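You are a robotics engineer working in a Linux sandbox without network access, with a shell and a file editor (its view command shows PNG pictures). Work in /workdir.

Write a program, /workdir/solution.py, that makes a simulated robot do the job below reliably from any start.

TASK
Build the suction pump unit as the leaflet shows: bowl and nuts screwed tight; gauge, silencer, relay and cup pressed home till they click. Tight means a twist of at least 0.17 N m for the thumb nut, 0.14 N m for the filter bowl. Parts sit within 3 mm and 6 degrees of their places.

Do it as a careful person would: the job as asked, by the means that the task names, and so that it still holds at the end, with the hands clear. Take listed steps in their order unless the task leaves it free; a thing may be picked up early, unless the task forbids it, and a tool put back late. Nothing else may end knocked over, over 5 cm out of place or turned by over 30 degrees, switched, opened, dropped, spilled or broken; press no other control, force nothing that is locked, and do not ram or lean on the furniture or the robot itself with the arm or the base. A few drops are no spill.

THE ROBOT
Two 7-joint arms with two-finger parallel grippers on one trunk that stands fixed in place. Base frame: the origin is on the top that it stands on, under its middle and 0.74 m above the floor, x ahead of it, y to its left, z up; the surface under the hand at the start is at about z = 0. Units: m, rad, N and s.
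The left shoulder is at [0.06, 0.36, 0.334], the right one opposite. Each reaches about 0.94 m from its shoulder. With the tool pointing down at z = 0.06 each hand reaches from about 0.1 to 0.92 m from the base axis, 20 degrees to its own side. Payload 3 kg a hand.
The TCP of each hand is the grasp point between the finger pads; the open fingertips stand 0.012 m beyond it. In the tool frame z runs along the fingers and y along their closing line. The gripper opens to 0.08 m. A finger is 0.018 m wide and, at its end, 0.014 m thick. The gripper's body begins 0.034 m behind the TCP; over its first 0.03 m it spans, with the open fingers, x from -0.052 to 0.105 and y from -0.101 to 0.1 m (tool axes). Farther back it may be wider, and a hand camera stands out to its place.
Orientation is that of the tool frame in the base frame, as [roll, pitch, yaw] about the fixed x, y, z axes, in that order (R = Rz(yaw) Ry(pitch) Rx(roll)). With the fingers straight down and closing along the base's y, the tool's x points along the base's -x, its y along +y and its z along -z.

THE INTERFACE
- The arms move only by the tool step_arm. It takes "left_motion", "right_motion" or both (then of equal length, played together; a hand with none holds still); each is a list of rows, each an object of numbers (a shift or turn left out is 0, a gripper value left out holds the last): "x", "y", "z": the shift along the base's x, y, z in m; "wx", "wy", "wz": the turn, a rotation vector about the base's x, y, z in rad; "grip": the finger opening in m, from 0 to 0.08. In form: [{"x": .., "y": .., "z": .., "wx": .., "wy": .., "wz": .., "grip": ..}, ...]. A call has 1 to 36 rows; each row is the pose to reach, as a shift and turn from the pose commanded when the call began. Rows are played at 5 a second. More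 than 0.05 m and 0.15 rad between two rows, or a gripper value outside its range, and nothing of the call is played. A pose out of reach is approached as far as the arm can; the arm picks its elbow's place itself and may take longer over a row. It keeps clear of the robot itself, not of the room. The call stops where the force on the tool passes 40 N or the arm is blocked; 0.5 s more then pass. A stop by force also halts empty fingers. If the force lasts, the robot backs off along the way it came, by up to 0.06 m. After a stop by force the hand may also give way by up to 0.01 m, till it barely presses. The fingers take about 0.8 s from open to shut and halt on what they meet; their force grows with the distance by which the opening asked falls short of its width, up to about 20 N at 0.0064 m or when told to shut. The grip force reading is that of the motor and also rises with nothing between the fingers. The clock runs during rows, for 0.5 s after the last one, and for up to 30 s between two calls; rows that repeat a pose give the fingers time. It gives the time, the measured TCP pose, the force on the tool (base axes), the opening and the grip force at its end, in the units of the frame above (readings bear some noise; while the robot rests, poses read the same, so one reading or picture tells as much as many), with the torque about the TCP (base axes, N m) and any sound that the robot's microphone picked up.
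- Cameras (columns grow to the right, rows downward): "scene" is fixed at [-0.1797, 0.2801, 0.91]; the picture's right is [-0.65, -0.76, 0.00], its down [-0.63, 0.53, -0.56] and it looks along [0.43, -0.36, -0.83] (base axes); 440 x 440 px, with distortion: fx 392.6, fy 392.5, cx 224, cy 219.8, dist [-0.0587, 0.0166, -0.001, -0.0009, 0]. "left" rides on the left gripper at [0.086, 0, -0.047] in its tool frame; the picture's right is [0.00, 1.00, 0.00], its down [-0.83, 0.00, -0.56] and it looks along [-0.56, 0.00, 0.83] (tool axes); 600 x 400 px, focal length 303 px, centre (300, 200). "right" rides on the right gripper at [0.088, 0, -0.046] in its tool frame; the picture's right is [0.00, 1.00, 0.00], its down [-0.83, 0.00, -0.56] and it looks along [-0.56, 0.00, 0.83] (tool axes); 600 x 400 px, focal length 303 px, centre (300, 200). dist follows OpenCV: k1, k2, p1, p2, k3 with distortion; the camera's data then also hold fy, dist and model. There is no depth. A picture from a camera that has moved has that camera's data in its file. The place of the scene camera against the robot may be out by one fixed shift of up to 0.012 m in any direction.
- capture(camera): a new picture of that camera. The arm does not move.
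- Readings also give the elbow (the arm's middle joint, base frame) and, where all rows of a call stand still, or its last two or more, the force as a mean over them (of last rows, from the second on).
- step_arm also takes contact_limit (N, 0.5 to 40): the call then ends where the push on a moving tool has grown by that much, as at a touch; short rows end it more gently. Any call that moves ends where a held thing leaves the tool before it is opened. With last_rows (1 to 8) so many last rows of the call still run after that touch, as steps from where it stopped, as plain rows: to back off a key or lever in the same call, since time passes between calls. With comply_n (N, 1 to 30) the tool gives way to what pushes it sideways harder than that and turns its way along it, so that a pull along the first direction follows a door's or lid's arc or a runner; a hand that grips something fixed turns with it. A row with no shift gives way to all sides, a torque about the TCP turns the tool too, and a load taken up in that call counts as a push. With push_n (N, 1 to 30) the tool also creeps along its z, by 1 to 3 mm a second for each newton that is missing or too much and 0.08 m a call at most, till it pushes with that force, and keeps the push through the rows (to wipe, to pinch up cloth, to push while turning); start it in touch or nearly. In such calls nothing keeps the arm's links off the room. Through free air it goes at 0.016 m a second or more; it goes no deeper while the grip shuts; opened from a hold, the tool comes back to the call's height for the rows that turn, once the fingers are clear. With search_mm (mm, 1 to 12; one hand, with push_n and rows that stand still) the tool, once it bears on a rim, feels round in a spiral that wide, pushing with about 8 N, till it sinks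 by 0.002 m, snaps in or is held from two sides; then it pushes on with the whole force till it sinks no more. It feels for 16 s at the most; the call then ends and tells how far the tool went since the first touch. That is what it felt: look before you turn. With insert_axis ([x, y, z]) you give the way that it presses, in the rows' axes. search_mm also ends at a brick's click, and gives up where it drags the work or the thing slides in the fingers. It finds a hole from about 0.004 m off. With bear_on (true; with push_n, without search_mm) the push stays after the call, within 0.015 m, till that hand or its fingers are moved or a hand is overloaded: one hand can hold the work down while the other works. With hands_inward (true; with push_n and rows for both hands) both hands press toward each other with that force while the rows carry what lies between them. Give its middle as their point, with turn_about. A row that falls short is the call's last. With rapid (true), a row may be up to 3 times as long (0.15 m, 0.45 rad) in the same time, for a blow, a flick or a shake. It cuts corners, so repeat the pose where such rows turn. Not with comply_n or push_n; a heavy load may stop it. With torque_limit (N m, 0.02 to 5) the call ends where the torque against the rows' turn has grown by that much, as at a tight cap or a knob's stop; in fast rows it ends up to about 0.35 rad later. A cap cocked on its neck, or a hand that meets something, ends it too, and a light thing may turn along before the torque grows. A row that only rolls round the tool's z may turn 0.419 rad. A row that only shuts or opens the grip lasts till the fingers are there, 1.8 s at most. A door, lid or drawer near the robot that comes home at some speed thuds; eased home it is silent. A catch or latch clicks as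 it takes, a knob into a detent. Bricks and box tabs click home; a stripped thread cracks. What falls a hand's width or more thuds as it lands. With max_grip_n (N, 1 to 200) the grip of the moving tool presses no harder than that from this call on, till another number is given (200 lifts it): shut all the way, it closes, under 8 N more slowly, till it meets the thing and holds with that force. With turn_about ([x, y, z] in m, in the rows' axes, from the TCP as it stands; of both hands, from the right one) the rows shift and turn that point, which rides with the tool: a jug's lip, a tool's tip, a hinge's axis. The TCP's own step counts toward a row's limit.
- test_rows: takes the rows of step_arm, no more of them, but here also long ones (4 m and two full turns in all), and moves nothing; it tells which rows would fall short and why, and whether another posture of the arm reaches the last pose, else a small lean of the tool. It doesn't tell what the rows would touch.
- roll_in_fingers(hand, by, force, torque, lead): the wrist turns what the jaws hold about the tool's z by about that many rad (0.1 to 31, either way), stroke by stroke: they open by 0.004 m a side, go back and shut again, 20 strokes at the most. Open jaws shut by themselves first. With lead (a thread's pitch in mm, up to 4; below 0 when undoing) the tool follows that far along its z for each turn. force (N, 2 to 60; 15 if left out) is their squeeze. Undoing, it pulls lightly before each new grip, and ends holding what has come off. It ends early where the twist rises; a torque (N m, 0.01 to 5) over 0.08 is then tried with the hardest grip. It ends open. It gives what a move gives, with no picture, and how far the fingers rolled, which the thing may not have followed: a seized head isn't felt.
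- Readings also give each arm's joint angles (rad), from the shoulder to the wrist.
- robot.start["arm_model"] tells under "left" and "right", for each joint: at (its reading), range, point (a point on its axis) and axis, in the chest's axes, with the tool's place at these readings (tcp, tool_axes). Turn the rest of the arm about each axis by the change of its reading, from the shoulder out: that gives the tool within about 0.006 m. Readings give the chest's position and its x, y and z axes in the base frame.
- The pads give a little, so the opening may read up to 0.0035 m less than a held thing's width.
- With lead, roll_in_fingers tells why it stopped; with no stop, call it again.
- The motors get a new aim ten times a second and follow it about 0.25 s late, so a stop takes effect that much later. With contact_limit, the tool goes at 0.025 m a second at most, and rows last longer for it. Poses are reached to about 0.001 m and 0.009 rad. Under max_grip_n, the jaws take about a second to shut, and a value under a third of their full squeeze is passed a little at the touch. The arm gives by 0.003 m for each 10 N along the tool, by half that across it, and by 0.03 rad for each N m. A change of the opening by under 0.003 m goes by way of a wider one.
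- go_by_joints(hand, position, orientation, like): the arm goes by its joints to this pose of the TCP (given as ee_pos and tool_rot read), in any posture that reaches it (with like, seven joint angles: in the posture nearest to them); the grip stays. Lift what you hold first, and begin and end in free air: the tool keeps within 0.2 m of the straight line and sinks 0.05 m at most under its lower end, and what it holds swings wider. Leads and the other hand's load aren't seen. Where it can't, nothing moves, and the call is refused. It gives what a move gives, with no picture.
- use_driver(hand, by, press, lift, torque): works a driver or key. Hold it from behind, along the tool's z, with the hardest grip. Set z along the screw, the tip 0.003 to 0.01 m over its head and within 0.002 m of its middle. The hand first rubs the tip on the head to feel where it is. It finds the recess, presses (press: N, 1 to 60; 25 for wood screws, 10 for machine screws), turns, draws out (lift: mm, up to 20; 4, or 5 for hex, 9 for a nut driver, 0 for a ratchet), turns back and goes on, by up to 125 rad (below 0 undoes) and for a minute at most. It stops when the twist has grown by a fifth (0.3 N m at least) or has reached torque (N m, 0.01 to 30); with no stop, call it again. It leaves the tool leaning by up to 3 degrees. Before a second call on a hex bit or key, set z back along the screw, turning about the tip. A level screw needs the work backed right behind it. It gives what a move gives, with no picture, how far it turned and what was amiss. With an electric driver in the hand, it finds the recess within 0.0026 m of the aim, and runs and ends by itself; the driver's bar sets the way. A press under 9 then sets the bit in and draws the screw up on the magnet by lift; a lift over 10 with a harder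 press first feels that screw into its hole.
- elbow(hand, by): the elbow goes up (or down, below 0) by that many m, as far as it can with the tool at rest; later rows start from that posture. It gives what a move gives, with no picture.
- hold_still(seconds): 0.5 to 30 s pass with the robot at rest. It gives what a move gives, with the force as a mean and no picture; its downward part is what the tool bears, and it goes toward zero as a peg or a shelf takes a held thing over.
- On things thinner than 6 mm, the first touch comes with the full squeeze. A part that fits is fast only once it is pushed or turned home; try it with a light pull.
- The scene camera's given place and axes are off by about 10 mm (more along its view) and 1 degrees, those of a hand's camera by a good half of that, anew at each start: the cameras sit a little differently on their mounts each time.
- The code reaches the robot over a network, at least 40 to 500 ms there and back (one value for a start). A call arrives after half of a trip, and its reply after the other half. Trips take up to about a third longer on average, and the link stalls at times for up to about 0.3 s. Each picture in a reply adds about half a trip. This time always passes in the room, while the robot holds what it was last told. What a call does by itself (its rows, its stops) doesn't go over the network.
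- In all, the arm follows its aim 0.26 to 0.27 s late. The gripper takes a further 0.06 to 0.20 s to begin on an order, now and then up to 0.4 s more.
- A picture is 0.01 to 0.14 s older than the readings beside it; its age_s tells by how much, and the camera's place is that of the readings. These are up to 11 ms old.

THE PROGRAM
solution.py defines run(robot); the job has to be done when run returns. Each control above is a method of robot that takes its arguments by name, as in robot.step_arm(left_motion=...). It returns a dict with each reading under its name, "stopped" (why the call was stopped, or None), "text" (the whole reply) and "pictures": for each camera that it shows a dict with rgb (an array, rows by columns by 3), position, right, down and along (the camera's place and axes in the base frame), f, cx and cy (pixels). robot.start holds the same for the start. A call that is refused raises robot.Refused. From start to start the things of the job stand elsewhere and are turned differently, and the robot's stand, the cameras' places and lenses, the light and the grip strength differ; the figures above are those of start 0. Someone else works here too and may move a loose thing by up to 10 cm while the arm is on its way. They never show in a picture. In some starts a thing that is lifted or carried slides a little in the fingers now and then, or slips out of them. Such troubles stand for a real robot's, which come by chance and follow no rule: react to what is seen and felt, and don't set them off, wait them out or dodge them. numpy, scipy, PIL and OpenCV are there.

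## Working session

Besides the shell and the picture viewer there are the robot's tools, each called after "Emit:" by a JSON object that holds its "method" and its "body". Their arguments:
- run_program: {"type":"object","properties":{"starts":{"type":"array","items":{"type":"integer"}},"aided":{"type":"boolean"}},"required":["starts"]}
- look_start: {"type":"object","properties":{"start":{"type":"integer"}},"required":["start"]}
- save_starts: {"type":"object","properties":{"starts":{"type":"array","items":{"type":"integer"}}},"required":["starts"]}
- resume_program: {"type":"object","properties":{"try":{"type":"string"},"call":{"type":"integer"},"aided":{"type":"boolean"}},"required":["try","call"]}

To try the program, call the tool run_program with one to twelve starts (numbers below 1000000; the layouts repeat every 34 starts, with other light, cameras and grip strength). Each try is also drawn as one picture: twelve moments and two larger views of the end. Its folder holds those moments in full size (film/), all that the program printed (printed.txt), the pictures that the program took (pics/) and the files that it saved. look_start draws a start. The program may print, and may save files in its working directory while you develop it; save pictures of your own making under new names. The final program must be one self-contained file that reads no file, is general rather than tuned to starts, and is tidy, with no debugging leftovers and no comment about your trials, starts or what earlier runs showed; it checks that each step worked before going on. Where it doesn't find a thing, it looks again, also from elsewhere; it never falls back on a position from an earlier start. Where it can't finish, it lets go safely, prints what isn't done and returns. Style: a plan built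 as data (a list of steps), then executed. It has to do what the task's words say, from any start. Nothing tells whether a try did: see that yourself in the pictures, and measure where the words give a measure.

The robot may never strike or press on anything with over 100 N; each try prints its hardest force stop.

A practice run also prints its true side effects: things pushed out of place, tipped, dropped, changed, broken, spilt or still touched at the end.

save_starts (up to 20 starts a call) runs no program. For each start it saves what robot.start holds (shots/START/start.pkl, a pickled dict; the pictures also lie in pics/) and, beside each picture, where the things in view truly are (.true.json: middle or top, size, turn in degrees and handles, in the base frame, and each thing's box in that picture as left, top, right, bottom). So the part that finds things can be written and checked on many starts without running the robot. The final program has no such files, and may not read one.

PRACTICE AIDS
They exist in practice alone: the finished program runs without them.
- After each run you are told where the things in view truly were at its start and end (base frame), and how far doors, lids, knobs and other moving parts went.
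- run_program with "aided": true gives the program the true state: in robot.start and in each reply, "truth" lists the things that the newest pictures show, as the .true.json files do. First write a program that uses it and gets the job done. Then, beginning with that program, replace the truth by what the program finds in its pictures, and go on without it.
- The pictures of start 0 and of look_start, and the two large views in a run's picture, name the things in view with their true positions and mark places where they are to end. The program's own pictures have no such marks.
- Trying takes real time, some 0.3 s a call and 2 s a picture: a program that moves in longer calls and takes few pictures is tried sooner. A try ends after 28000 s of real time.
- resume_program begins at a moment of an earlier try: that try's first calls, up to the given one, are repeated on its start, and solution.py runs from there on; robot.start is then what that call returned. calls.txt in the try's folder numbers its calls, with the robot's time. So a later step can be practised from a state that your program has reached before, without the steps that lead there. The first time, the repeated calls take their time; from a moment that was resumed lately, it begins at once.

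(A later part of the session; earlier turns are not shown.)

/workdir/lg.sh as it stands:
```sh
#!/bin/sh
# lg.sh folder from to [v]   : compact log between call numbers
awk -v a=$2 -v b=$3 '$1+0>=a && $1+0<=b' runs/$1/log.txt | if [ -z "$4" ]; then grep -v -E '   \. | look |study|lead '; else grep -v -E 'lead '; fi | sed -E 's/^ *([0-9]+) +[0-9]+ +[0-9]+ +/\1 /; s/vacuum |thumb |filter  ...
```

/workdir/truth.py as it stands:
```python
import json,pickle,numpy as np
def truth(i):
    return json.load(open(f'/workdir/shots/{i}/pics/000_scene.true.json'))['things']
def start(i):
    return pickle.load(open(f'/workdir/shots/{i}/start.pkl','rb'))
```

```bash
cd /workdir && cat src/c_arms.py; cat dev.py
```

```text
# ---------------------------------------------------------------- the arms' geometry

HANDS = ('right', 'left')
OTHER = {'left': 'right', 'right': 'left'}
BASES = {'left': np.array([0.06, 0.36, 0.0]), 'right': np.array([0.06, -0.36, 0.0])}
LINKS = [frame(turn(0, twist * QUARTER), (a, 0, 0)) @ shift(0, 0, d) for twist, a, d in (
    (0, 0, 0.334), (-1, 0, 0), (1, 0, 0.316), (1, 0.0825, 0), (-1, -0.0825, 0.384), (1, 0, 0), (1, 0.088, 0))]
TOOL = frame(turn(2, np.pi), (0, 0, 0.207))
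# Joint angle = reading * sign + offset.
JOINT_SIGNS = {'left': np.array([-1, 1, -1, -1, -1, -1, -1]), 'right': np.array([1, 1, 1, -1, 1, -1, 1])}
JOINT_OFFSETS = np.array([0, 0, 0, 0, 0, np.pi, 0])

# Balls that cover each link: link, x, y, z, radius.
BALLS = np.array([
    (0, 0, -75, 0, 57), (0, 0, -20, 0, 60), (0, 0, -15, -70, 62), (0, 0, 0, -120, 60), (0, 0, 0, -170, 60),
    (1, 0, 0, 20, 60), (1, 0, 0, 75, 57), (1, 0, -70, 20, 62), (1, 0, -120, 0, 60), (1, 0, -170, 0, 58),
    (2, 0, 0, -100, 60), (2, 20, 10, -55, 60), (2, 82, 60, 0, 55), (2, 70, 25, -10, 58),
    (3, 0, 0, 20, 57), (3, 0, 0, 60, 55), (3, -50, 40, 20, 60), (3, -82, 95, 0, 60),
    (4, 0, 0, -230, 60), (4, 0, 30, -190, 52), (4, 0, 70, -140, 37), (4, 0, 80, -100, 36), (4, 0, 85, -55, 40),
    (4, 0, 80, 0, 52), (4, 0, 35, 0, 52),
    (5, 0, 0, 5, 52), (5, 45, 10, 0, 52), (5, 88, 40, 0, 50), (5, 88, -15, 0, 48),
    (6, 0, 0, 75, 48), (6, 0, 65, 82, 27), (6, 0, -65, 88, 20)], float)
BALL_LINKS, BALL_CENTRES, BALL_RADII = BALLS[:, 0].astype(int), BALLS[:, 1:4] * MM, BALLS[:, 4] * MM
HAND_BALLS = np.array([(0, y, -64, 42) for y in (-75, -25, 25, 75)] + [
    (92, 0, -54, 26), (50, 0, -75, 22), (-35, 0, -63, 32), (0, 35, -10, 32), (0, -35, -10, 32)]) * MM
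# The hand as boxes in the tool frame: x0, x1, y0, y1, z0, z1. A finger's y counts from its pad.
PALM_BOXES = [(-23, 23, -102, 102, -100, -34), (-31, 31, -45, 45, -100, -70), (-52, -20, -19, 19, -83, -42),
              (73, 107, -15, 15, -72, -35), (20, 80, -7, 7, -95, -58)]
FINGER_BOXES = [(-9, 9, 0, 14, -5, 12), (-9, 9, 4, 18, -11, -5), (-10, 10, 9, 22, -18, -11), (-10.5, 10.5, 10, 26, -34, -18)]
WRIST_BOXES = [(-44, 44, -44, 44, -215, -100), (-28, 28, -92, -40, -150, -98), (-20, 20, 40, 85, -135, -100)]
POLE = Thing('pole', Shape(
    Solid(rod(22, 100, 100, at=(-14, 0), sides=8).lower, rod(30, 900, 900, at=(-155, 0), sides=8).lower, 'dark'),
    slab(-210, -70, -90, 90, 780, 1100, 'dark'), rod(54, 0, 45, 'grey', (-8, 0), sides=12),
    rod(48, 45, 80, 'dark', (-8, 0), sides=8), slab(-125, 64, -30, 30, 72, 110, 'dark'), spacing=1))
FEET = Thing('feet', Shape(*[s for y in (-360, 360) for s in (
    rod(80, 0, 140, 'white', (58, y), flare=62, sides=12),
    slab(-96, 58, y - 96, y + 96, 0, 20), slab(-75, 58, y - 82, y + 82, 20, 95))], spacing=1))
# The robot's controls keep these balls of a hand (x, y, z, radius) off a line through each foot.
GUARDS = np.array([(0, y, -53, 153) for y in (-48, 0, 48)] + [(94, 0, -71, 115), (-55, 0, -56, 106)]) * MM
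FOOT_LINES = np.vstack([np.linspace((-0.054, 0, 0.047), (0.005, 0, 0.124), 8) + base for base in BASES.values()])
RESTS = {hand: np.array([[swivel, -0.6, 0, -2.0, 0, 1.5, 0], [swivel, -0.5, 0, -2.2, 0, 1.7, 0]])
         for hand, swivel in (('left', 0.6), ('right', 0.0))}


def forward(hand, q):
    """The poses of the seven links and of the tool, for one posture or an array of postures."""
    q = np.asarray(q, float)
    pose, poses = shift(BASES[hand]), []
    for k, link in enumerate(LINKS):
        pose = pose @ link @ spin(q[..., k])
        poses.append(pose)
    return np.stack(poses + [pose @ TOOL], -3)


def inverse(hand, pose, q7):
    """The two postures that reach a tool pose for each angle of the last joint; NaN where there is none."""
    wrist = pose @ inv(TOOL) @ spin(-q7) @ inv(LINKS[6])
    to_shoulder = BASES[hand] + LINKS[0][:3, 3] - wrist[..., :3, 3]
    offset, upper, fore = LINKS[3][0, 3], -LINKS[2][1, 3], LINKS[4][1, 3]
    a, b = np.hypot(upper, offset), np.hypot(fore, offset)
    with np.errstate(invalid='ignore'):
        q4 = (np.arccos((a * a + b * b - norm(to_shoulder) ** 2) / (2 * a * b))
              + np.arctan2(upper, offset) + np.arctan2(fore, offset) - 2 * np.pi)
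        in4 = turn(2, -q4) @ [-offset, -upper, 0] - [-offset, fore, 0]
        in6 = np.einsum('...ji,...j->...i', wrist[..., :3, :3], to_shoulder)
        spread = np.arccos(in4[..., 1] / norm(in6[..., :2]))
    postures = []
    for side in (1, -1):
        q6 = (np.arctan2(in6[..., 0], in6[..., 1]) + side * spread + 1) % (2 * np.pi) - 1
        r5 = wrist[..., :3, :3] @ turn(2, -q6) @ turn(0, -QUARTER)
        in5 = np.einsum('...ji,...j->...i', r5, to_shoulder) * np.sign(in4[..., :1])
        q5 = np.arctan2(-in5[..., 1], in5[..., 0])
        r3 = r5 @ turn(2, -q5) @ turn(0, QUARTER) @ turn(2, -q4) @ turn(0, -QUARTER)
        for lean in (1, -1):
            q1 = np.arctan2(lean * r3[..., 1, 2], lean * r3[..., 0, 2])
            q2 = lean * np.arccos(np.clip(r3[..., 2, 2], -1, 1))
            q3 = np.arctan2(lean * r3[..., 2, 1], -lean * r3[..., 2, 0])
            postures.append(np.stack([q1, q2, q3, q4, q5, q6, q7 + 0 * q1], -1))
    return np.stack(postures, -2)


def follow(hand, q, poses):
    """The postures along a row of tool poses when the joints move as little as they can."""
    q, postures = np.array(q, float), []
    for pose in poses:
        for _ in range(3):
            links = forward(hand, q)
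            axes, tool = links[:7, :3, 2], links[7]
            jacobian = np.hstack([np.cross(axes, tool[:3, 3] - links[:7, :3, 3]), axes]).T
            miss = np.r_[pose[:3, 3] - tool[:3, 3], rotvec(pose[:3, :3] @ tool[:3, :3].T)]
            q = q + jacobian.T @ np.linalg.solve(jacobian @ jacobian.T + 1e-4 * np.eye(6), miss)
        postures.append(q if norm(miss[:3]) < 0.003 else q * np.nan)
    return np.array(postures)


def link_balls(links):
    carriers = links[..., BALL_LINKS, :, :]
    return np.einsum('...bij,bj->...bi', carriers[..., :3, :3], BALL_CENTRES) + carriers[..., :3, 3]


def hand_boxes(opening, fingers_only=False):
    boxes = [] if fingers_only else list(PALM_BOXES)
    half = opening / 2 / MM
    for x0, x1, y0, y1, z0, z1 in FINGER_BOXES:
        boxes += [(x0, x1, half + y0, half + y1, z0, z1), (x0, x1, -half - y1, -half - y0, z0, z1)]
    return np.array(boxes).reshape(-1, 3, 2) * MM


def box_points(boxes, spacing):
    """Points along the edges of boxes."""
    points = []
    for box in boxes:
        ticks = [np.linspace(low, high, int((high - low) / spacing) + 2) for low, high in box]
        grid = np.stack(np.meshgrid(*ticks), -1).reshape(-1, 3)
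        points.append(grid[(grid[:, :, None] == box).any(2).sum(1) >= 2])
    return np.vstack(points)


@cache
def hand_model(opening):
    boxes = hand_boxes(opening)
    return boxes, box_points(boxes, 0.03)


def box_distance(boxes, points):
    """Signed distance from points to the nearest of some boxes."""
    middles, halves = (a.astype(np.float32)[..., None] for a in (boxes.mean(2), np.diff(boxes)[..., 0] / 2))
    flat, nearest = np.ascontiguousarray(points.reshape(-1, 3).T, np.float32), []
    for at in range(0, flat.shape[1] + 1, 2000):
        beyond = np.abs(flat[:, at:at + 2000] - middles) - halves
        nearest.append((np.sqrt((np.maximum(beyond, 0) ** 2).sum(1)) + np.minimum(beyond.max(1), 0)).min(0))
    return np.hstack(nearest).reshape(points.shape[:-1])


def arm_balls(hand, q):
    """Centres and radii of balls that cover an arm with its hand."""
    links = forward(hand, q)
    return np.vstack([link_balls(links), apply(links[7], HAND_BALLS[:, :3])]), np.r_[BALL_RADII, HAND_BALLS[:, 3]]


class Space:
    """What one arm has to keep clear of: furniture, the things on the table, the other arm and itself.

    Gaps to the robot's own body are counted short, since its controls insist on more room there.
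    """

    def __init__(self, hand, limits, furniture, things, other_q, shunned=()):
        self.hand, self.limits, self.furniture, self.shunned = hand, limits, furniture, shunned
        self.points = np.vstack([t.cloud() for t in things] + [np.full((1, 3), 9.0)]).astype(np.float32)
        self.points = self.points[self.points[:, 2] > 0.002]
        cells = np.unique(np.rint(self.points[self.points[:, 2] > 0.015] / 0.01) @ [1e6, 1e3, 1], return_index=True)[1]
        self.tree = cKDTree(self.points[self.points[:, 2] > 0.015][cells])
        self.balls, self.radii = arm_balls(OTHER[hand], other_q)

    def hand_gap(self, poses, opening, load=None, reach=0.04):
        """The room round the hand, and round a load given as points in the tool frame, at each tool pose."""
        boxes, probes = hand_model(round(opening, 3))
        if load is not None:
            bounds = np.stack([load.min(0), load.max(0)], -1)[None]
            boxes, probes = np.vstack([boxes, bounds]), np.vstack([probes, box_points(bounds, 0.03)])
        probes, back = apply(poses, probes), inv(poses).astype(np.float32)
        low, high = probes.min(1) - reach, probes.max(1) + reach
        guard = (norm(apply(poses, GUARDS[:, :3])[:, :, None] - FOOT_LINES).min(2) - GUARDS[:, 3]).min(1)
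        gap = np.minimum(np.interp(guard, (-0.016, 0.008, 0.02), (-0.004, 0.008, 0.04)), probes[..., 2].min(1)).clip(None, reach)
        for thing in self.furniture + [POLE, FEET]:
            near = (gap > -0.008) & (thing.distance((low + high) / 2) < norm(high - low) / 2)
            if near.any():
                gap[near] = np.minimum(gap[near], thing.distance(probes[near]).min(1) - 0.002)
        near = (norm(self.balls - poses[:, None, :3, 3]) < 0.3).any(0)
        if near.any():
            gap = np.minimum(gap, (box_distance(boxes, apply(back, self.balls[near])) - self.radii[near]).min(1) - 0.025)
        live = np.flatnonzero((low[:, 2] < 0.1) & (gap > -min(reach, 0.008)))
        for part in np.array_split(live, len(live) // 24 + 1) if len(live) else ():
            near = self.points[((self.points > low[part].min(0)) & (self.points < high[part].max(0))).all(1)]
            x, y, z = local = np.swapaxes(back[part, :3, :3] @ near.T + back[part, :3, 3:], 0, 1)
            below = boxes[len(PALM_BOXES):, :, 1].max(0) + reach
            k, point = np.nonzero((z < reach - 0.034) | (z < below[2]) & (np.abs(y) < below[1])
                                  & (np.abs(x) < np.abs(boxes[len(PALM_BOXES):, 0]).max() + reach))
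            np.minimum.at(gap, part[k], box_distance(boxes, local[:, k, point].T))
        return gap

    def arm_gap(self, q):
        """The room round the arm's links in each posture."""
        links = forward(self.hand, q)
        balls = link_balls(links)
        free, far, near, inner = BALL_LINKS >= 2, BALL_LINKS >= 4, BALL_LINKS <= 1, BALL_LINKS <= 3
        gaps = [balls[:, free, 2] - BALL_RADII[free],
                self.tree.query(balls[:, far], distance_upper_bound=0.1)[0] - BALL_RADII[far] - 0.003,
                POLE.distance(balls[:, free]) - BALL_RADII[free],
                FEET.distance(balls[:, far]) - BALL_RADII[far] - 0.035,
                (norm(balls[:, :, None] - self.balls) - self.radii).min(2) - BALL_RADII - 0.01,
                (norm(balls[:, far, None] - balls[:, None, near]) - BALL_RADII[near]).min(2) - BALL_RADII[far] - 0.005,
                box_distance(hand_boxes(0.08), apply(inv(links[:, 7]), balls[:, inner])) - BALL_RADII[inner] - 0.015]
        return np.hstack(gaps + [t.distance(balls[:, free]) - BALL_RADII[free] for t in self.furniture]).min(1)

    def joint_room(self, q):
        return np.nan_to_num(np.minimum(q - self.limits[0], self.limits[1] - q), nan=-1).min(-1)

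    def allows(self, postures):
        return self.joint_room(postures).min() > 0.04 and self.arm_gap(postures).min() > 0.012

    def strain(self, q):
        """How awkward each posture is: twisted, folded, stretched, near a joint's end or like one that was refused."""
        room = np.minimum(q - self.limits[0], self.limits[1] - q)
        tight = np.maximum(0, 1 - room / [0.4, 0.3, 0.4, 0.3, 0.4, 0.4, 0.4])
        twist = q ** 2 @ [0.03, 0, 0.3, 0, 0.15, 0, 0.01]
        refused = sum(5.0 * (np.abs(q - other).max(-1) < 0.3) for other in self.shunned)
        return twist + 2 * (tight ** 2).sum(-1) + 4 * np.maximum(0, q[..., 3] + 0.9) ** 2 + refused

    def stigma(self, poses):
        """The cost of each tool pose for being like one that led to trouble."""
        bad = forward(self.hand, np.reshape(self.shunned, (-1, 7)))[:, 7]
        apart = np.abs(poses[:, None] - bad)[..., :3, :] / [0.2, 0.2, 0.2, 0.015]
        return 4.0 * (apart.max((2, 3)) < 1).sum(1)

    def solutions(self, poses, step=0.1):
        """All postures within the joints' range that reach some tool poses, each with its pose's index."""
        q7 = np.arange(self.limits[0, 6] + 0.05, self.limits[1, 6] - 0.05, step)
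        q = inverse(self.hand, poses[:, None], q7).reshape(len(poses), 4 * len(q7), 7)
        which, k = np.nonzero(self.joint_room(q) > 0.04)
        return which, q[which, k]

    def choices(self, which, q, costs, count, margin=0.012):
        """So many cheap postures with the links in the clear, all unlike each other: cost, pose's index, posture.

        Of those that differ only in the last joint, two are taken.
        """
        costs, kept = costs + self.strain(q), []
        waiting = np.argsort(costs)[:np.isfinite(costs).sum()]
        for _ in range(25):
            if not len(waiting) or len(kept) > count + 3:
                break
            batch, waiting = waiting[:80], waiting[80:]
            gaps = self.arm_gap(q[batch])
            costs[batch] += np.where(gaps > margin, 2 * np.maximum(0, 1 - gaps / 0.05) ** 2, np.inf)
            batch = batch[np.argsort(costs[batch])[:(gaps > margin).sum()]]
            while len(batch):
                best = q[batch[0]]
                joints = 6 if any(np.abs(best - q[k])[:6].max() < 0.2 for k in kept) else 7
                kept.append(batch[0])
                batch, waiting = (some[np.abs(q[some] - best)[:, :joints].max(1) > 0.2] for some in (batch, waiting))
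        return sorted(((costs[k], which[k], q[k]) for k in kept), key=first)[:count]

    def roomier(self, q, opening, load):
        """A posture near q from which the hand can swing off safely: q itself, unless the hand is close to something."""
        steps = 0.05 * unit(lattice((0, 1, -1), (0, 1, -1), (0, 1)))
        poses = shift(np.multiply.outer([0.25, 0.5, 1], steps)) @ forward(self.hand, q)[7]
        gaps = self.hand_gap(poses.reshape(-1, 4, 4), opening, load).reshape(3, -1)
        for k in np.argsort(-gaps.sum(0)) if gaps[0, 0] < 0.015 else ():
            if gaps[2, k] > gaps[0, 0] + 0.004 and gaps[:, k].min() > gaps[0, 0] - 0.001:
                if self.allows(line := follow(self.hand, q, poses[:, k])):
                    return line[-1]
        return q

    def route(self, start, goal, opening, load, trail):
        """Postures to pass on the way from start to goal, the goal included; None where there is no way.

        Ways grow from both ends: by lifting the hand, by chance, by the posture of rest and back along the arm's trail.
        """
        def slack(q):
            hand = self.hand_gap(forward(self.hand, q)[:, 7], opening, load)
            return np.minimum(hand - 0.03, self.arm_gap(q) - 0.02)

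        ends = np.array([start, goal])
        allowed = np.minimum(slack(ends), 0) - 0.002

        def clear(a, b):
            q = np.linspace(a, b, int(np.abs(b - a).max() / 0.05) + 2)
            away = np.abs(q[:, None] - ends).max(2)
            need = np.minimum((allowed + 0.02 * np.maximum(away - 0.3, 0)).min(1), 0)
            return all((slack(q[k::4]) >= need[k::4]).all() for k in (2, 0, 1, 3) if len(q) > k)

        if clear(start, goal):
            return [goal]
        random, trees = np.random.default_rng(len(self.shunned)), [[[start]], [[goal]]]
        lifted = [(side, follow(self.hand, q, shift(np.outer([0.04, 0.08, 0.12], UP)) @ forward(self.hand, q)[7])[-1])
                  for side, q in enumerate(ends)]
        known, chance = [(1, RESTS[self.hand][0])] + [(0, q) for q in trail[::-1]], [(0, None), (1, None)]
        for side, via in lifted + 8 * chance + known + 50 * chance:
            tree = trees[side]
            if via is None:
                root = tree[random.integers(len(tree))][-1]
                via = root + random.uniform(0, 0.7) * (ends[1 - side] - root) + random.normal(0, 0.3, 7) - 0.15 * np.eye(7)[1]
            if self.joint_room(via) < 0.06 or self.strain(via) > 5 or slack(via[None])[0] < 0:
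                continue
            joined = []
            for paths in (tree, trees[1 - side]):
                nearest = sorted(paths, key=lambda path: 0.3 * len(path) + norm(path[-1] - via))[:2]
                if not (path := next((path for path in nearest if clear(path[-1], via)), None)):
                    break
                joined.append(path)
            if len(joined) == 2:
                way = joined[0] + [via] + joined[1][::-1]
                return (way[::-1] if side else way)[1:]
            tree += [path + [via] for path in joined]
        return None


import os
os.environ["OMP_NUM_THREADS"]=os.environ["OPENBLAS_NUM_THREADS"]="1"
import numpy as np,cv2,glob,json,os,pickle,sys,time,re
np.set_printoptions(precision=3,suppress=True,linewidth=200)
for f in sorted(glob.glob('/workdir/src/[a-w]*_*.py')): exec(compile(open(f).read(),f,'exec'))
from viz import load,grid
import truth as TR
def draw(view,things,S=2,occ=True,crop=None,gain=1.3,col=(0,255,0),flip=True):
    im=cv2.resize(cv2.convertScaleAbs(view.rgb[...,::-1],alpha=gain),None,fx=S,fy=S,interpolation=cv2.INTER_CUBIC)
    for t in things:
        p=outline(view,t,[o for o in things if o is not t] if occ else (),pitch=4/S)[0]
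        for u,v in np.floor(view.project(apply(t.pose,p))*S).astype(int): im[v,u]=col
    if crop is not None:
        u,v=np.clip((view.project(crop[0])*S).astype(int),0,view.size*S);r=int(crop[1])
        im=cv2.copyMakeBorder(im,r,r,r,r,0)[v:v+2*r,u:u+2*r]
    return im[::-1,::-1].copy() if flip else im
def dimfit(build,par,items,reaches,free,prior=2.0,verbose=True):
    """items: list of [Thing, views, dof mask, occluders]"""
    keys=list(free)
    for reach in reaches:
        sh=Shape(*build(par),spacing=1);dsh=[]
        for k in keys:
            e=.01;s=Shape(*build({**par,k:par[k]+e}),spacing=1)
            if len(s.tail)!=len(sh.tail): e=-.01;s=Shape(*build({**par,k:par[k]+e}),spacing=1)
            dsh.append(((s.tail-sh.tail)/e,(s.head-sh.head)/e))
        N=len(keys)+6*len(items);H=np.zeros((N,N));g=np.zeros(N);E=[]
        for i,(t,vs,mask,occ) in enumerate(items):
            t.shape=sh
            for v in vs:
                m=Match(v,t,reach,occ,2);e=m.edges
                if len(e)<10: continue
                X,sl,miss,w=m.equations(t.pose)
                J=np.zeros((len(X),N));f=(norm(m.points-sh.tail[e])/norm(sh.head-sh.tail)[e])[:,None]
                for j,(a,b) in enumerate(dsh): J[:,j]=(((a[e]*(1-f)+b[e]*f)@t.pose[:3,:3].T)*sl).sum(1)
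                o=len(keys)+6*i;J[:,o:o+6]=np.c_[sl,np.cross(X-t.centre,sl)]*mask
                H+=J.T@(J*w[:,None]);g+=J.T@(w*miss);E.append(np.sqrt((w*miss**2).sum()/(w.sum()+1e-9)))
        x=np.linalg.solve(H+np.diag(np.r_[np.full(len(keys),1/prior**2),np.tile([1e4]*3+[5]*3,len(items))]),g)
        for j,k in enumerate(keys): par[k]+=x[j]
        for i,(t,*_) in enumerate(items): t.pose=nudged(t.pose,x[len(keys)+6*i:][:6],t.centre)
    if verbose: print('rms',np.round(np.mean(E),2),{k:round(float(par[k]),2) for k in keys})
    return par
def tpose(t): return frame(turn(2,np.radians(t['yaw'])),np.array(t['centre'])-[0,0,t['size'][2]/2])
def folder(d): return f'/workdir/keep/{d}' if os.path.exists(f'/workdir/keep/{d}') else f'/workdir/runs/{d}'
def states(d): return load(folder(d)+'/states.pkl')
def stateat(S,n,tag=''): return [s for s in S if s['n']<=n and s['tag'].startswith(tag)][-1]
START0=TR.start(0)
def restore(s):
    class R: start=dict(s['reading'],arm_model=START0['arm_model'],pictures=START0['pictures'])
    b=Bench(Body(R),[x.part for x in PLAN]);b.wall=s['wall']
    F=dict(s['furniture'])
    if 'stand' in F:
        st,pn=Thing('stand',LEAFLET_STAND,F['stand']),Thing('panel',PANEL,F['panel'])
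        b.furniture=[st,pn,fence(slab(s['back']/MM,1200,-1400,900,0,1500))];b.screens+=[st,pn]
    if s['chassis'] is not None: b.chassis=Thing('chassis',CHASSIS,s['chassis'])
    b.boards=[Thing('board',LARGE_BOARD if big else SMALL_BOARD,p) for big,p in s['boards']]
    b.fitted=[Thing(n,KINDS[n].shape,p.copy()) for n,p in s['fitted']]
    b.leads={Thing(n,KINDS[n].shape,p):sc for n,p,sc in s['leads']}
    if s['held']: h,n,p,w=s['held'][:4];b.held=Hold(h,n,Grasp(KINDS[n].shape,p,w))
    for h,(c,g) in s['cameras'].items(): b.cameras[h].mount,b.cameras[h].greys=c,list(g)
    b.shunned=s['shunned'];return b
def callviews(d,b,want=None):
    """views by call number"""
    F=sorted([f for f in glob.glob(folder(d)+'/pics/*.png') if not os.path.basename(f).startswith('000')],key=lambda f:int(os.path.basename(f).split('_')[0]))
    V={}
    for s,f in zip(load(folder(d)+'/shots.pkl'),F):
        if want is None or s['n'] in want:
            p=json.load(open(f[:-4]+'.json'));p['rgb']=cv2.imread(f)[...,::-1].copy()
            v=V[s['n']]=View(p,b.cameras[s['hand']],s['tool'],s['opening']);v.number=s['n'];v.truth=s['truth']
    return V
def true(truth,name,near):
    T=[t for t in truth if t['name']=={'chassis':'pump chassis'}.get(name,name) and 'centre' in t];return min(T,key=lambda t:norm(t['centre']-near)) if T else None
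def exam(i):
    """layout i (0..33): folder"""
    return os.path.basename(glob.glob(f'/workdir/keep/0[12][890]_start{i+34}')[0])
def bench_of(i):
    b=restore(load('/workdir/data/layouts.pkl')[i]);b.shunned={h:[] for h in HANDS};return b
def desc(m):
    g=m.grasp;s='%d/%.0f'%(round(np.degrees(g.slant)),g.pose[2,3]*1e3)
    if isinstance(m,Meeting): return f'pass>{s}({m.cost:.1f})'
    return f"{m.hand[0].upper()}{s} t{np.degrees(angle_between(m.tools[0][:3,2],-UP)):.0f}({m.cost:.1f})"
```

```bash
cd /workdir && W=220 ./lg.sh 024_start111 360 384 v; echo; W=220 ./lg.sh 024_start78 286 345 | head -50; sed -n '/^def agreement/,/^def /p' src/d4_room.py
```

```text
360 . l rows2 [2.1 -0.5 -37.1] lim5 > [343.9 -62.5 84.5] F [ 0. -1.  0.] o22.7 g37   
361 . l rows12 [0.2 0.3 -17.6] lim4 > [344.3 -61.6 80.5] F [-1. -0.  1.] o22.7 g36 STOP row 4 (left hand): the force on the tool changed by as much as was asked
362 . l rows34 [-2.5 0.0 0.0] lim- > [342.2 -61.3 70.2] F [0. 4. 4.] o22.7 g37   
363 . l rows3 [0.0 0.0 -3.3] lim5 > [342.2 -61.3 70.2] F [1. 0. 1.] o22.7 g38 STOP row 2 (left hand): the force on the tool changed by as much as was asked
363 TRIAL nut depth 9.9 r1.6 touch 10.6 [1.7 0.0] > push3 8s 0.3 [-0.4 0.2] F[0. 4. 4.]  > end 0.3 OK 
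364 . l rows5 [0.0 0.0 19.6] lim12 > [341.0 -60.9 70.2] F [-3.  4.  1.] o23.2 g37 STOP row 3 (left hand): the force on the tool changed by as much as was asked
365 !! refit_chassis view#365 (<nut [341 -62 60] t0 y-87 err[0.0 -0.2 0.2]>, <hand [340 -33 114] t180 y93>) the chassis is not where it was
365 .. insert  the chassis is not where it was
366 . l rows3 [-0.0 0.0 51.3] lim10 > [341.0 -61.3 70.4] F [-3.  3. -0.] o23.2 g36 STOP row 1 (left hand): the force on the tool changed by as much as was asked
367 . l rows3 [-0.0 0.0 51.1] lim20 > [341.8 -60.5 121.3] F [1. 0. 0.] o23.2 g37   
367 best hold left g0/16.5/w23 = (l:g0/16.5/w23 t0 c0.5)
367 insert nut l:g0/16.5/w23 t0 c0.5
371 look [ 0.342 -0.063  0.111] 0.21 1 (right) array = view#371
373 !! refit_chassis view#373 (<nut [342 -63 111] t0 y-87 err[0.1 -0.2 -0.2]>, <hand [341 -34 165] t180 y93>) the chassis is not where it was
373 .. insert  the chassis is not where it was
374 . l rows1 [-0.0 0.0 0.7] lim10 > [343.1 -62.1 121.9] F [ 0.  0. -1.] o23.2 g37   
374 best hold left g0/16.5/w23 = (l:g0/16.5/w23 t0 c0.5)
374 insert nut l:g0/16.5/w23 t0 c0.5
378 look [ 0.342 -0.063  0.112] 0.21 1 (right) array = view#378
380 !! refit_chassis view#380 (<nut [343 -63 111] t0 y-87 err[-0.4 -0.3 0.4]>, <hand [341 -34 165] t180 y93>) the chassis is not where it was
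380 .. insert  the chassis is not where it was
381 . l rows1 [-0.0 0.0 0.1] lim10 > [342.6 -61.9 121.4] F [ 0.  0. -0.] o23.2 g38   
381 .. carry_out  the chassis is not where it was
381 GAVE UP nut the chassis is not where it was
381 set_down 
384 . l rows5 [-0.1 -0.0 -84.9] lim3 > [279.2 72.8 48.5] F [ 0.  1. -0.] o23.2 g37   

290 TRIAL pad depth 18.5 r0.0 touch 8.3 [-0.4 -1.0] > search8 18s -0.0 [-0.0 2.3] F[-7. -2.  9.]  > end 0.2 OK 
291 SEATED <pad [352 -118 15] t0 y-89 err[-0.1 0.4 -0.3]> {'name': 'pad', 'centre': [0.352, -0.118, 0.015], 'size': [0.04, 0.04, 0.012], 'yaw': 91.0, 'tilt': 0, 'foot_top_z': [0.009, 0.021]}
295 DEVIATED [ 0.11  0.   -0.11  0.   -0.02 -0.    0.01] [ 0.12 -0.12  0.09  2.09 -0.05  1.12 -0.23]
298 PLACED <pad [352 -120 15] t0 y-90 err[0.0 -1.6 -0.5]> {'name': 'pad', 'centre': [0.352, -0.118, 0.015], 'size': [0.04, 0.04, 0.012], 'yaw': 91.0, 'tilt': 0, 'foot_top_z': [0.009, 0.021]}
298 refit_chassis view#298 = 0.001101
298 = True
298 carry_out pump
298 find pump
298 examine <pump [349 215 33] t1 y57 err[0.4 -0.3 3.2]>
304 = (<pump [350 215 30] t0 y57 err[0.6 -0.2 -0.2]>)
304 = <pump [350 215 30] t0 y57 err[0.6 -0.2 -0.2]>
304 best None = (r:g0/44.0/w28 t0 c0.1, r:g0/44.0/w28 t0 c0.6)
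304 pick <pump [350 215 30] t0 y57 err[0.6 -0.2 -0.2]> r:g0/44.0/w28 t0 c0.1
314 close_on right <pump [350 215 30] t0 y57 err[0.6 0.1 -0.2]> [349.6 215.1 44.0] 0.0278 = g0/45.5/w28
315 best hold right g0/45.5/w28 = (r:g0/45.5/w28 t0 c0.6)
315 insert pump r:g0/45.5/w28 t0 c0.6
323 !! refit_chassis view#323 (<pump [352 -118 135] t0 y90 err[0.1 0.7 -0.2]>, <hand [352 -145 195] t180 y-90>) the chassis is not where it was
323 .. insert  the chassis is not where it was
324 best hold right g0/45.5/w28 = (r:g0/45.5/w28 t0 c0.6)
324 insert pump r:g0/45.5/w28 t0 c0.6
332 !! refit_chassis view#332 (<pump [352 -118 135] t0 y90 err[0.1 0.7 -0.2]>, <hand [352 -145 195] t180 y-90>) the chassis is not where it was
332 .. insert  the chassis is not where it was
333 best hold right g0/45.5/w28 = (r:g0/45.5/w28 t0 c0.6)
333 insert pump r:g0/45.5/w28 t0 c0.6
341 !! refit_chassis view#341 (<pump [352 -118 135] t0 y90 err[0.1 0.7 -0.2]>, <hand [352 -145 195] t180 y-90>) the chassis is not where it was
341 .. insert  the chassis is not where it was
342 .. carry_out  the chassis is not where it was
342 GAVE UP pump the chassis is not where it was
342 set_down 
def agreement(thing, views, occluders=(), skip=0):
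    """The share of a thing's edges in view that the pictures show where they should be, but for its first solids."""
    matches = [Match(view, thing, 2, occluders, pitch=5) for view in views]
    hits = np.hstack([(m.weight * np.exp(-m.miss ** 2 / 2))[thing.shape.owner[m.edges] >= skip] for m in matches])
    return hits.sum() / (len(hits) + 20)


def either_way(board, views, occluders):
```

```bash
cd /workdir && cat src/d4_room.py; grep -A12 Traceback keep/024_start115/log.txt keep/024_start117/log.txt | cut -c1-200 | tail -50
```

```text
# ---------------------------------------------------------------- finding the large things

def locate(thing, views, low, high, step=0.04, allowed=None):
    """Where on the table a large thing stands, between two corners of (x, y, yaw), searched from coarse to fine."""
    steps = np.array([step, step, step / thing.shape.radius])
    cells = lattice(*[np.arange(a, b + s / 2, s) for a, b, s in zip(low, high, steps)])
    if allowed:
        cells = cells[allowed(np.c_[cells[:, :2], np.zeros(len(cells))])]
    while True:
        poses = frame(turn(2, cells[:, 2]), np.c_[cells[:, :2], np.zeros(len(cells))])
        evidence = np.zeros(len(cells))
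        for view in views:
            uv = view.project(apply(poses, [thing.shape.middle])[:, 0])
            near = np.flatnonzero((np.abs(uv - view.centre) < view.centre + 80).all(1))
            for part in np.array_split(near, len(near) // 1000 + 1) if len(near) else ():
                paint, edges, clear = scan(view, thing.shape, poses[part], thinning=3 if steps[0] > 0.008 else 1)
                evidence[part] += (paint + clear / 2 + min(1.5, 0.008 / steps[0]) * (edges - 0.2) - 0.6)[:, 0]
        if steps[0] < 0.003:
            return thing.at(poses[evidence.argmax()])
        best, steps = cells[np.argsort(-evidence)[:int(8 + 1500 * steps[0])]], steps / 2
        cells = np.unique((best[:, None] + lattice(*[(-1, 0, 1)] * 3) * steps).reshape(-1, 3).round(6), axis=0)


def agreement(thing, views, occluders=(), skip=0):
    """The share of a thing's edges in view that the pictures show where they should be, but for its first solids."""
    matches = [Match(view, thing, 2, occluders, pitch=5) for view in views]
    hits = np.hstack([(m.weight * np.exp(-m.miss ** 2 / 2))[thing.shape.owner[m.edges] >= skip] for m in matches])
    return hits.sum() / (len(hits) + 20)


def either_way(board, views, occluders):
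    """A board fitted to the pictures as it lies and turned by half a turn, whichever shows its fixtures better."""
    options = [fit(board.at(board.pose @ spin(angle)), views, (6, 4, 3, 2), FLAT, occluders) for angle in (0, np.pi)]
    return max(options, key=lambda option: agreement(option, views, occluders, skip=1))


def relocate(thing, views, reach, swivel):
    """A large thing sought near its pose, so far to either side and so far turned."""
    place = np.r_[thing.pose[:2, 3], np.arctan2(thing.pose[1, 0], thing.pose[0, 0])]
    margin = np.array([reach, reach, swivel])
    return locate(thing, views, place - margin, place + margin, reach / 3)


def anchor(views):
    """Ties a camera to its hand by the pads, which stay sharp in a blend of its pictures while all else blurs."""
    last, half = views[-1], views[-1].opening / 2 / MM
    blend = np.mean([view.rgb for view in views], 0)
    view = View({**last.picture, 'rgb': blend}, last.camera, last.tool, last.opening)
    view.fingers, light = [], np.log(cv2.GaussianBlur(blend.mean(2), (0, 0), 1.5) + 20)
    pads = Thing('pads', Shape(*[block(17.5, 9.15, -5.6, 9.23, 'dark', (0, s * (half + 4.575))) for s in (1, -1)]), view.tool)
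    points, directions, _ = outline(view, pads, pitch=4)
    normal = across(view, apply(pads.pose, points), directions @ pads.pose[:3, :3].T)[1]
    offsets = lattice(ticks(0.018, 0.001), ticks(0.018, 0.001), ticks(0.018, 0.003)) @ view.pose[:3, :3].T
    rim, inside = (view.project(apply(pads.pose, p) + offsets[:, None]) for p in (points, pads.shape.skin[::4]))
    steps = np.abs(sample(light, rim + 2 * normal) - sample(light, rim - 2 * normal)).clip(0, 0.5)
    pose = shift(offsets[(steps.mean(1) - 0.3 * sample(light, inside).mean(1)).argmax()]) @ pads.pose
    pads = fit(pads.at(pose), [view], (4, 3, 2, 2), prior=(pose, [1, 1, 1, 0.03, 0.03, 0.03], np.eye(3)))
    view.camera.anchor = Match(view, pads, 1.5)
    view.camera.mount = inv(view.tool) @ shift(view.tool[:3, 3] - pads.pose[:3, 3]) @ view.pose


def calibrate(guesses, views, overviews):
    """The chassis's pose, found together with the mounts of the cameras from pictures all round it."""
    def alone(guess, view):
        thing = fit(relocate(guess, [view], 0.036, 0.12), [view], (8, 6, 5, 4, 3, 2, 2))
        return agreement(thing, [view]), thing

    cameras = list({view.camera: None for view in views})
    for camera in cameras:
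        anchor([view for view in overviews + views if view.camera is camera])
    chassis = max(guesses, key=lambda guess: sum(alone(guess, view)[0] for view in views[:2]))
    matches = [Match(view, thing, 2) for view in views for score, thing in [alone(chassis, view)] if score > 0.4]
    for reach in (50, 50, 20, 10, 5, 2):
        for match in matches + [camera.anchor for camera in cameras]:
            match.reach = reach
        chassis = solve(chassis, matches, FLAT, cameras)
    chassis = fit(chassis, views, (5, 4, 4, 3, 3, 2), FLAT, cameras=cameras)
    return fit(chassis, views + overviews, (4, 3, 3, 2, 2, 1.5, 1.5), FLAT, cameras=cameras)


def wall_foot(views):
    """The y of the line where the side wall meets the table, or None if the pictures show no such line."""
    xs, ys = np.arange(0.0, 0.5, 0.006), np.arange(-1.3, -0.46, 0.001)
    points = lattice(xs, ys, [0])
    strength, count = np.zeros(len(ys)), np.full(len(ys), 1e-6)
    for view in views:
        light = np.log(sample(view.fine, view.project(points)).sum(1) + 5000.0).reshape(len(xs), -1)
        fall = cv2.GaussianBlur(-np.gradient(light, axis=1), (0, 0), 1.5)
        seen = view.shows(points, (FEET,)).reshape(len(xs), -1)
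        rows = seen.sum(0) > 0.6 * len(xs)
        strength[rows] += np.nanpercentile(np.where(seen, -fall, np.nan)[:, rows], 25, axis=0)
        count[rows] += 1
    strength /= count
    return ys[strength.argmax()] if strength.max() > 0.005 else None


keep/024_start115/log.txt-    r = inner(*a, **k)
keep/024_start115/log.txt-  File "solution.py", line 2072, in carry_out
keep/024_start115/log.txt-    self.persist(go_on)
keep/024_start115/log.txt-    ~~~~~~~~~~~~^^^^^^^
keep/024_start115/log.txt-  File "solution.py", line 2059, in persist
keep/024_start115/log.txt-    return action()
keep/024_start115/log.txt-  File "solution.py", line 2068, in go_on
keep/024_start115/log.txt-    self.bring(step)
--
keep/024_start115/log.txt:Traceback (most recent call last):
keep/024_start115/log.txt-  File "solution.py", line 2603, in run
keep/024_start115/log.txt-    plain_run(robot)
keep/024_start115/log.txt-    ~~~~~~~~~^^^^^^^
keep/024_start115/log.txt-  File "solution.py", line 2813, in plain_run
keep/024_start115/log.txt-    fitter.set_down()
keep/024_start115/log.txt-    ~~~~~~~~~~~~~~~^^
keep/024_start115/log.txt-  File "solution.py", line 2495, in outer
keep/024_start115/log.txt-    r = inner(*a, **k)
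keep/024_start115/log.txt-  File "solution.py", line 2271, in set_down
keep/024_start115/log.txt-    tool = self.hover(cheapest(options))
keep/024_start115/log.txt-  File "solution.py", line 2115, in hover
keep/024_start115/log.txt-    k = bench.travel(hand, approach.hovers, bench.held.grasp.load if bench.held else None)
--
keep/024_start117/log.txt:646 1434  69  Traceback (most recent call last):
keep/024_start117/log.txt-  File "solution.py", line 2809, in plain_run
keep/024_start117/log.txt-    fitter.carry_out(step)
keep/024_start117/log.txt-    ~~~~~~~~~~~~~~~~^^^^^^
keep/024_start117/log.txt-  File "solution.py", line 2495, in outer
keep/024_start117/log.txt-    r = inner(*a, **k)
keep/024_start117/log.txt-  File "solution.py", line 2072, in carry_out
keep/024_start117/log.txt-    self.persist(go_on)
keep/024_start117/log.txt-    ~~~~~~~~~~~~^^^^^^^
keep/024_start117/log.txt-  File "solution.py", line 2059, in persist
keep/024_start117/log.txt-    return action()
keep/024_start117/log.txt-  File "solution.py", line 2068, in go_on
keep/024_start117/log.txt-    self.bring(step)
--
keep/024_start117/log.txt:Traceback (most recent call last):
keep/024_start117/log.txt-  File "solution.py", line 2603, in run
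keep/024_start117/log.txt-    plain_run(robot)
keep/024_start117/log.txt-    ~~~~~~~~~^^^^^^^
keep/024_start117/log.txt-  File "solution.py", line 2813, in plain_run
keep/024_start117/log.txt-    fitter.set_down()
keep/024_start117/log.txt-    ~~~~~~~~~~~~~~~^^
keep/024_start117/log.txt-  File "solution.py", line 2495, in outer
keep/024_start117/log.txt-    r = inner(*a, **k)
keep/024_start117/log.txt-  File "solution.py", line 2271, in set_down
keep/024_start117/log.txt-    tool = self.hover(cheapest(options))
keep/024_start117/log.txt-  File "solution.py", line 2115, in hover
keep/024_start117/log.txt-    k = bench.travel(hand, approach.hovers, bench.held.grasp.load if bench.held else None)
```

```bash
cd /workdir && sed -i 's/b.held=Hold(h,n,Grasp(KINDS\[n\].shape,p,w))/b.held=Hold(h,n,Grasp(KINDS[n].shape,p,w),DOWN)/' dev.py && W=200 ./lg.sh 024_start117 224 292 v | cut -c1-190 | tail -42; W=200 ./lg.sh 024_start117 360 402 | cut -c1-220; cat viz.py | head -30
```

```text
242 . l rows4 [-0.9 -0.8 -72.3] lim6 > [226.6 -295.8 49.4] F [-1. -0. -0.] o51.9 g0   
243 . l rows9 [0.4 0.6 -25.2] lim4 > [226.9 -294.2 24.5] F [ 1. -0. -0.] o51.9 g0   
244 . l grip 0.0 > [226.0 -294.9 24.2] F [ 0.  1. -0.] o39.3 g31   
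244 close_on left <pad [228 -293 14] t0 y65 err[-0.2 -0.4 -0.1]> [227.0 -295.2 24.2] None = g15/16.3/w40
245 . l rows5 [-0.0 0.0 97.1] lim10 > [224.8 -294.9 119.8] F [-0.  0. -1.] o39.3 g31   
245 set_down 
246 . l rows3 [29.0 28.4 29.5] lim8 > [256.1 -266.2 150.9] F [-1. -0.  0.] o39.3 g31   
249 . l rows5 [0.4 -0.3 -84.9] lim3 > [240.6 -148.8 39.6] F [-0.  0. -1.] o38.7 g30   
250 . l rows18 [-0.6 -0.2 -26.3] lim2 > [239.0 -148.8 24.7] F [-1.  0.  1.] o38.7 g29 STOP row 13 (left hand): the force on the tool changed by as much as was asked
251 . l grip 53.3 > [239.0 -148.8 24.7] F [ 0. -0. -0.] o53.7 g0   
252 . l rows6 [0.0 0.0 100.6] lim10 > [240.3 -150.6 125.9] F [ 0. -0.  1.] o53.7 g0   
252 find pad
252 examine <pad [239 -147 14] t0 y95 err[-0.2 1.3 8.4]>
257 look [ 0.239 -0.147  0.014] 0.16 0.58 None = view#257
259 look [ 0.239 -0.147  0.014] 0.16 0.58 None = view#259
259 study gauge = (0.1164, <gauge [359 -184 25] t52 y110 err[90.8 341.0 -12.5] T0>)
259 study pad = (0.7995, <pad [239 -148 6] t0 y95 err[0.1 -0.3 -0.0]>)
259 = (<pad [239 -148 6] t0 y95 err[0.1 -0.3 -0.0]>)
259 = <pad [239 -148 6] t0 y95 err[0.1 -0.3 -0.0]>
259 best None = (r:g15/15.3/w40 t15 c2.8, r:g15/15.3/w40 t15 c4.4)
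259 pick <pad [239 -148 6] t0 y95 err[0.1 -0.3 -0.0]> r:g15/15.3/w40 t15 c2.8
260 . r grip 56.6 > [285.9 -153.7 126.1] F [ 1. -0.  1.] o56.1 g0   
264 . r rows5 [-1.1 -0.0 -80.4] lim6 > [240.4 -148.8 40.1] F [-0. -1.  1.] o56.1 g0   
265 . r rows9 [-0.1 0.5 -24.9] lim4 > [239.4 -146.8 15.0] F [-0. -0.  2.] o56.6 g0 STOP row 9 (right hand): the force on the tool changed by as much as was asked
266 . r grip 0.0 > [239.5 -146.7 15.8] F [1. 3. 4.] o40.9 g30   
266 close_on right <pad [238 -148 6] t0 y-175 err[-0.5 -0.5 -0.0]> [240.3 -148.3 15.2] 0.0396 = g15/15.8/w40
267 . r rows6 [-0.0 -0.0 104.5] lim10 > [239.1 -147.8 119.7] F [-0.  1.  0.] o40.1 g31   
267 best hold right g15/15.8/w40 = (r:g15/15.8/w40 t15 c4.3)
267 insert pad r:g15/15.8/w40 t15 c4.3
278 look [ 0.352 -0.52   0.111] 0.21 1 (left) array = view#278
282 . r rows4 [-0.1 -0.5 -74.1] lim5 > [351.1 -519.6 48.0] F [-0. -0.  0.] o39.3 g31   
283 . r rows10 [1.0 0.9 -13.7] lim4 > [352.4 -519.9 42.5] F [1. 0. 1.] o39.3 g31 STOP row 6 (right hand): the force on the tool changed by as much as was asked
284 . r rows3 [0.0 0.0 0.0] lim- > [353.1 -518.4 40.8] F [-5.  4.  4.] o39.3 g31  ['the right tool went since the first touch: [0.001, 0.0011, -0.0006]'] 
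285 . r rows5 [0.0 0.0 -6.5] lim5 > [353.2 -518.7 40.9] F [-1.  3.  3.] o39.3 g31 STOP row 3 (right hand): the force on the tool changed by as much as was asked
285 TRIAL pad depth 8.5 r0.0 touch 8.2 [0.3 -1.2] > search8 17s 6.5 [0.8 0.1] F[-5.  4.  4.]  > end 6.6 FAIL 
286 . r rows3 [0.0 0.0 11.9] lim12 > [354.5 -519.8 53.2] F [-1.  0.  1.] o39.3 g31   
288 . r rows1 [-2.4 1.1 -6.4] lim5 > [352.5 -518.0 46.8] F [ 0. -0. -1.] o39.3 g31   
289 . r rows9 [-0.4 -0.7 -12.5] lim4 > [352.9 -518.8 42.0] F [-0.  0.  0.] o39.3 g31 STOP row 6 (right hand): the force on the tool changed by as much as was asked
290 . r rows34 [-2.5 0.0 0.0] lim- > [352.2 -518.4 41.7] F [3. 1. 2.] o39.1 g31   
291 . r rows5 [0.0 0.0 -7.4] lim5 > [352.5 -518.7 41.6] F [4. 2. 2.] o38.9 g31 STOP row 3 (right hand): the force on the tool changed by as much as was asked
291 TRIAL pad depth 8.5 r0.0 touch 7.7 [0.7 -0.1] > push3c 8s 7.4 [0.1 0.3] F[3. 1. 2.]  > end 7.3 FAIL 
292 . r rows3 [0.0 0.0 11.2] lim12 > [350.4 -519.8 51.1] F [ 1.  0. -1.] o38.9 g31   
368 TRIAL pad depth 8.5 r0.0 touch 10.3 [1.1 -0.6] > push3c 8s 4.6 [0.7 -0.2] F[5. 6. 2.]  > end 0.9 OK 
369 SEATED <pad [353 -521 25] t0 y-90 err[-0.1 -0.5 -0.6]> {'name': 'pad', 'centre': [0.353, -0.52, 0.026], 'size': [0.04, 0.04, 0.012], 'yaw': -90.0, 'tilt': 1, 'foot_top_z': [0.019, 0.032]}
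374 PLACED <pad [352 -520 25] t0 y-90 err[-0.9 0.2 -1.5]> {'name': 'pad', 'centre': [0.353, -0.52, 0.026], 'size': [0.04, 0.04, 0.012], 'yaw': -90.0, 'tilt': 0, 'foot_top_z': [0.019, 0.032]}
374 = True
374 carry_out pump
374 find pump
374 examine <pump [366 -329 34] t0 y38 err[-0.9 -0.9 -4.0]>
378 = (<pump [367 -329 39] t0 y39 err[0.4 -0.7 0.6]>)
378 = <pump [367 -329 39] t0 y39 err[0.4 -0.7 0.6]>
378 best None = (r:g15/44.0/w28 t15 c0.6, r:g15/44.0/w28 t15 c0.9)
378 pick <pump [367 -329 39] t0 y39 err[0.4 -0.7 0.6]> r:g15/44.0/w28 t15 c0.6
385 close_on right <pump [367 -328 39] t0 y39 err[0.2 -0.0 0.6]> [367.4 -327.8 52.8] 0.0278 = g15/44.1/w28
386 best hold right g15/44.1/w28 = (r:g15/44.1/w28 t15 c0.8)
386 insert pump r:g15/44.1/w28 t15 c0.8
400 TRIAL pump depth 6.5 r0.0 touch 11.8 [0.2 0.4] > push3c 8s 11.3 [-3.2 1.0] F[-1.  3.  3.]  > end 11.8 FAIL 
import numpy as np,cv2
def proj(p,X):
    X=np.atleast_2d(X)-p['position']
    z=X@p['along'];x=X@p['right']/z;y=X@p['down']/z
    if 'dist' in p:
        k1,k2,p1,p2,_=p['dist'];r=x*x+y*y;g=1+k1*r+k2*r*r
        x,y=x*g+2*p1*x*y+p2*(r+2*x*x),y*g+p1*(r+2*y*y)+2*p2*x*y
    return np.c_[x*p['f']+p['cx'],y*p.get('fy',p['f'])+p['cy']]
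def ray(p,uv):
    uv=np.atleast_2d(np.array(uv,float))
    x=(uv[:,0]-p['cx'])/p['f'];y=(uv[:,1]-p['cy'])/p.get('fy',p['f'])
    if 'dist' in p:
        u=cv2.undistortPoints(np.c_[x,y][:,None],np.eye(3),np.array(p['dist'],float))[:,0];x,y=u.T
    d=x[:,None]*p['right']+y[:,None]*p['down']+p['along']
    return d/np.linalg.norm(d,axis=1)[:,None]
def onplane(p,uv,z=0):
    d=ray(p,uv);return p['position']+d*((z-p['position'][2])/d[:,2])[:,None]
def ortho(p,x0,x1,y0,y1,z=0,res=0.001):
    xs=np.arange(x1,x0,-res);ys=np.arange(y1,y0,-res)
    X,Y=np.meshgrid(xs,ys,indexing='ij')
    P=np.c_[X.ravel(),Y.ravel(),np.full(X.size,z)]
    uv=proj(p,P).astype(np.float32);uv[(P-p['position'])@p['along']<0.01]=-10
    uv=uv.reshape(*X.shape,2)
    return cv2.remap(p['rgb'][...,::-1].copy(),uv[...,0],uv[...,1],cv2.INTER_CUBIC)
def circ(c,r,n=40):
    t=np.linspace(0,2*np.pi,n);return np.array(c)+r*np.c_[np.cos(t),np.sin(t),0*t]
def boxl(lo,hi):
    c=[np.array([x,y,z]) for x in (lo[0],hi[0]) for y in (lo[1],hi[1]) for z in (lo[2],hi[2])]
    return [np.array([c[i],c[j]]) for i in range(8) for j in range(i) if bin(i^j).count('1')==1]
def overlay(p,lines,S=3,col=(0,255,0)):
```

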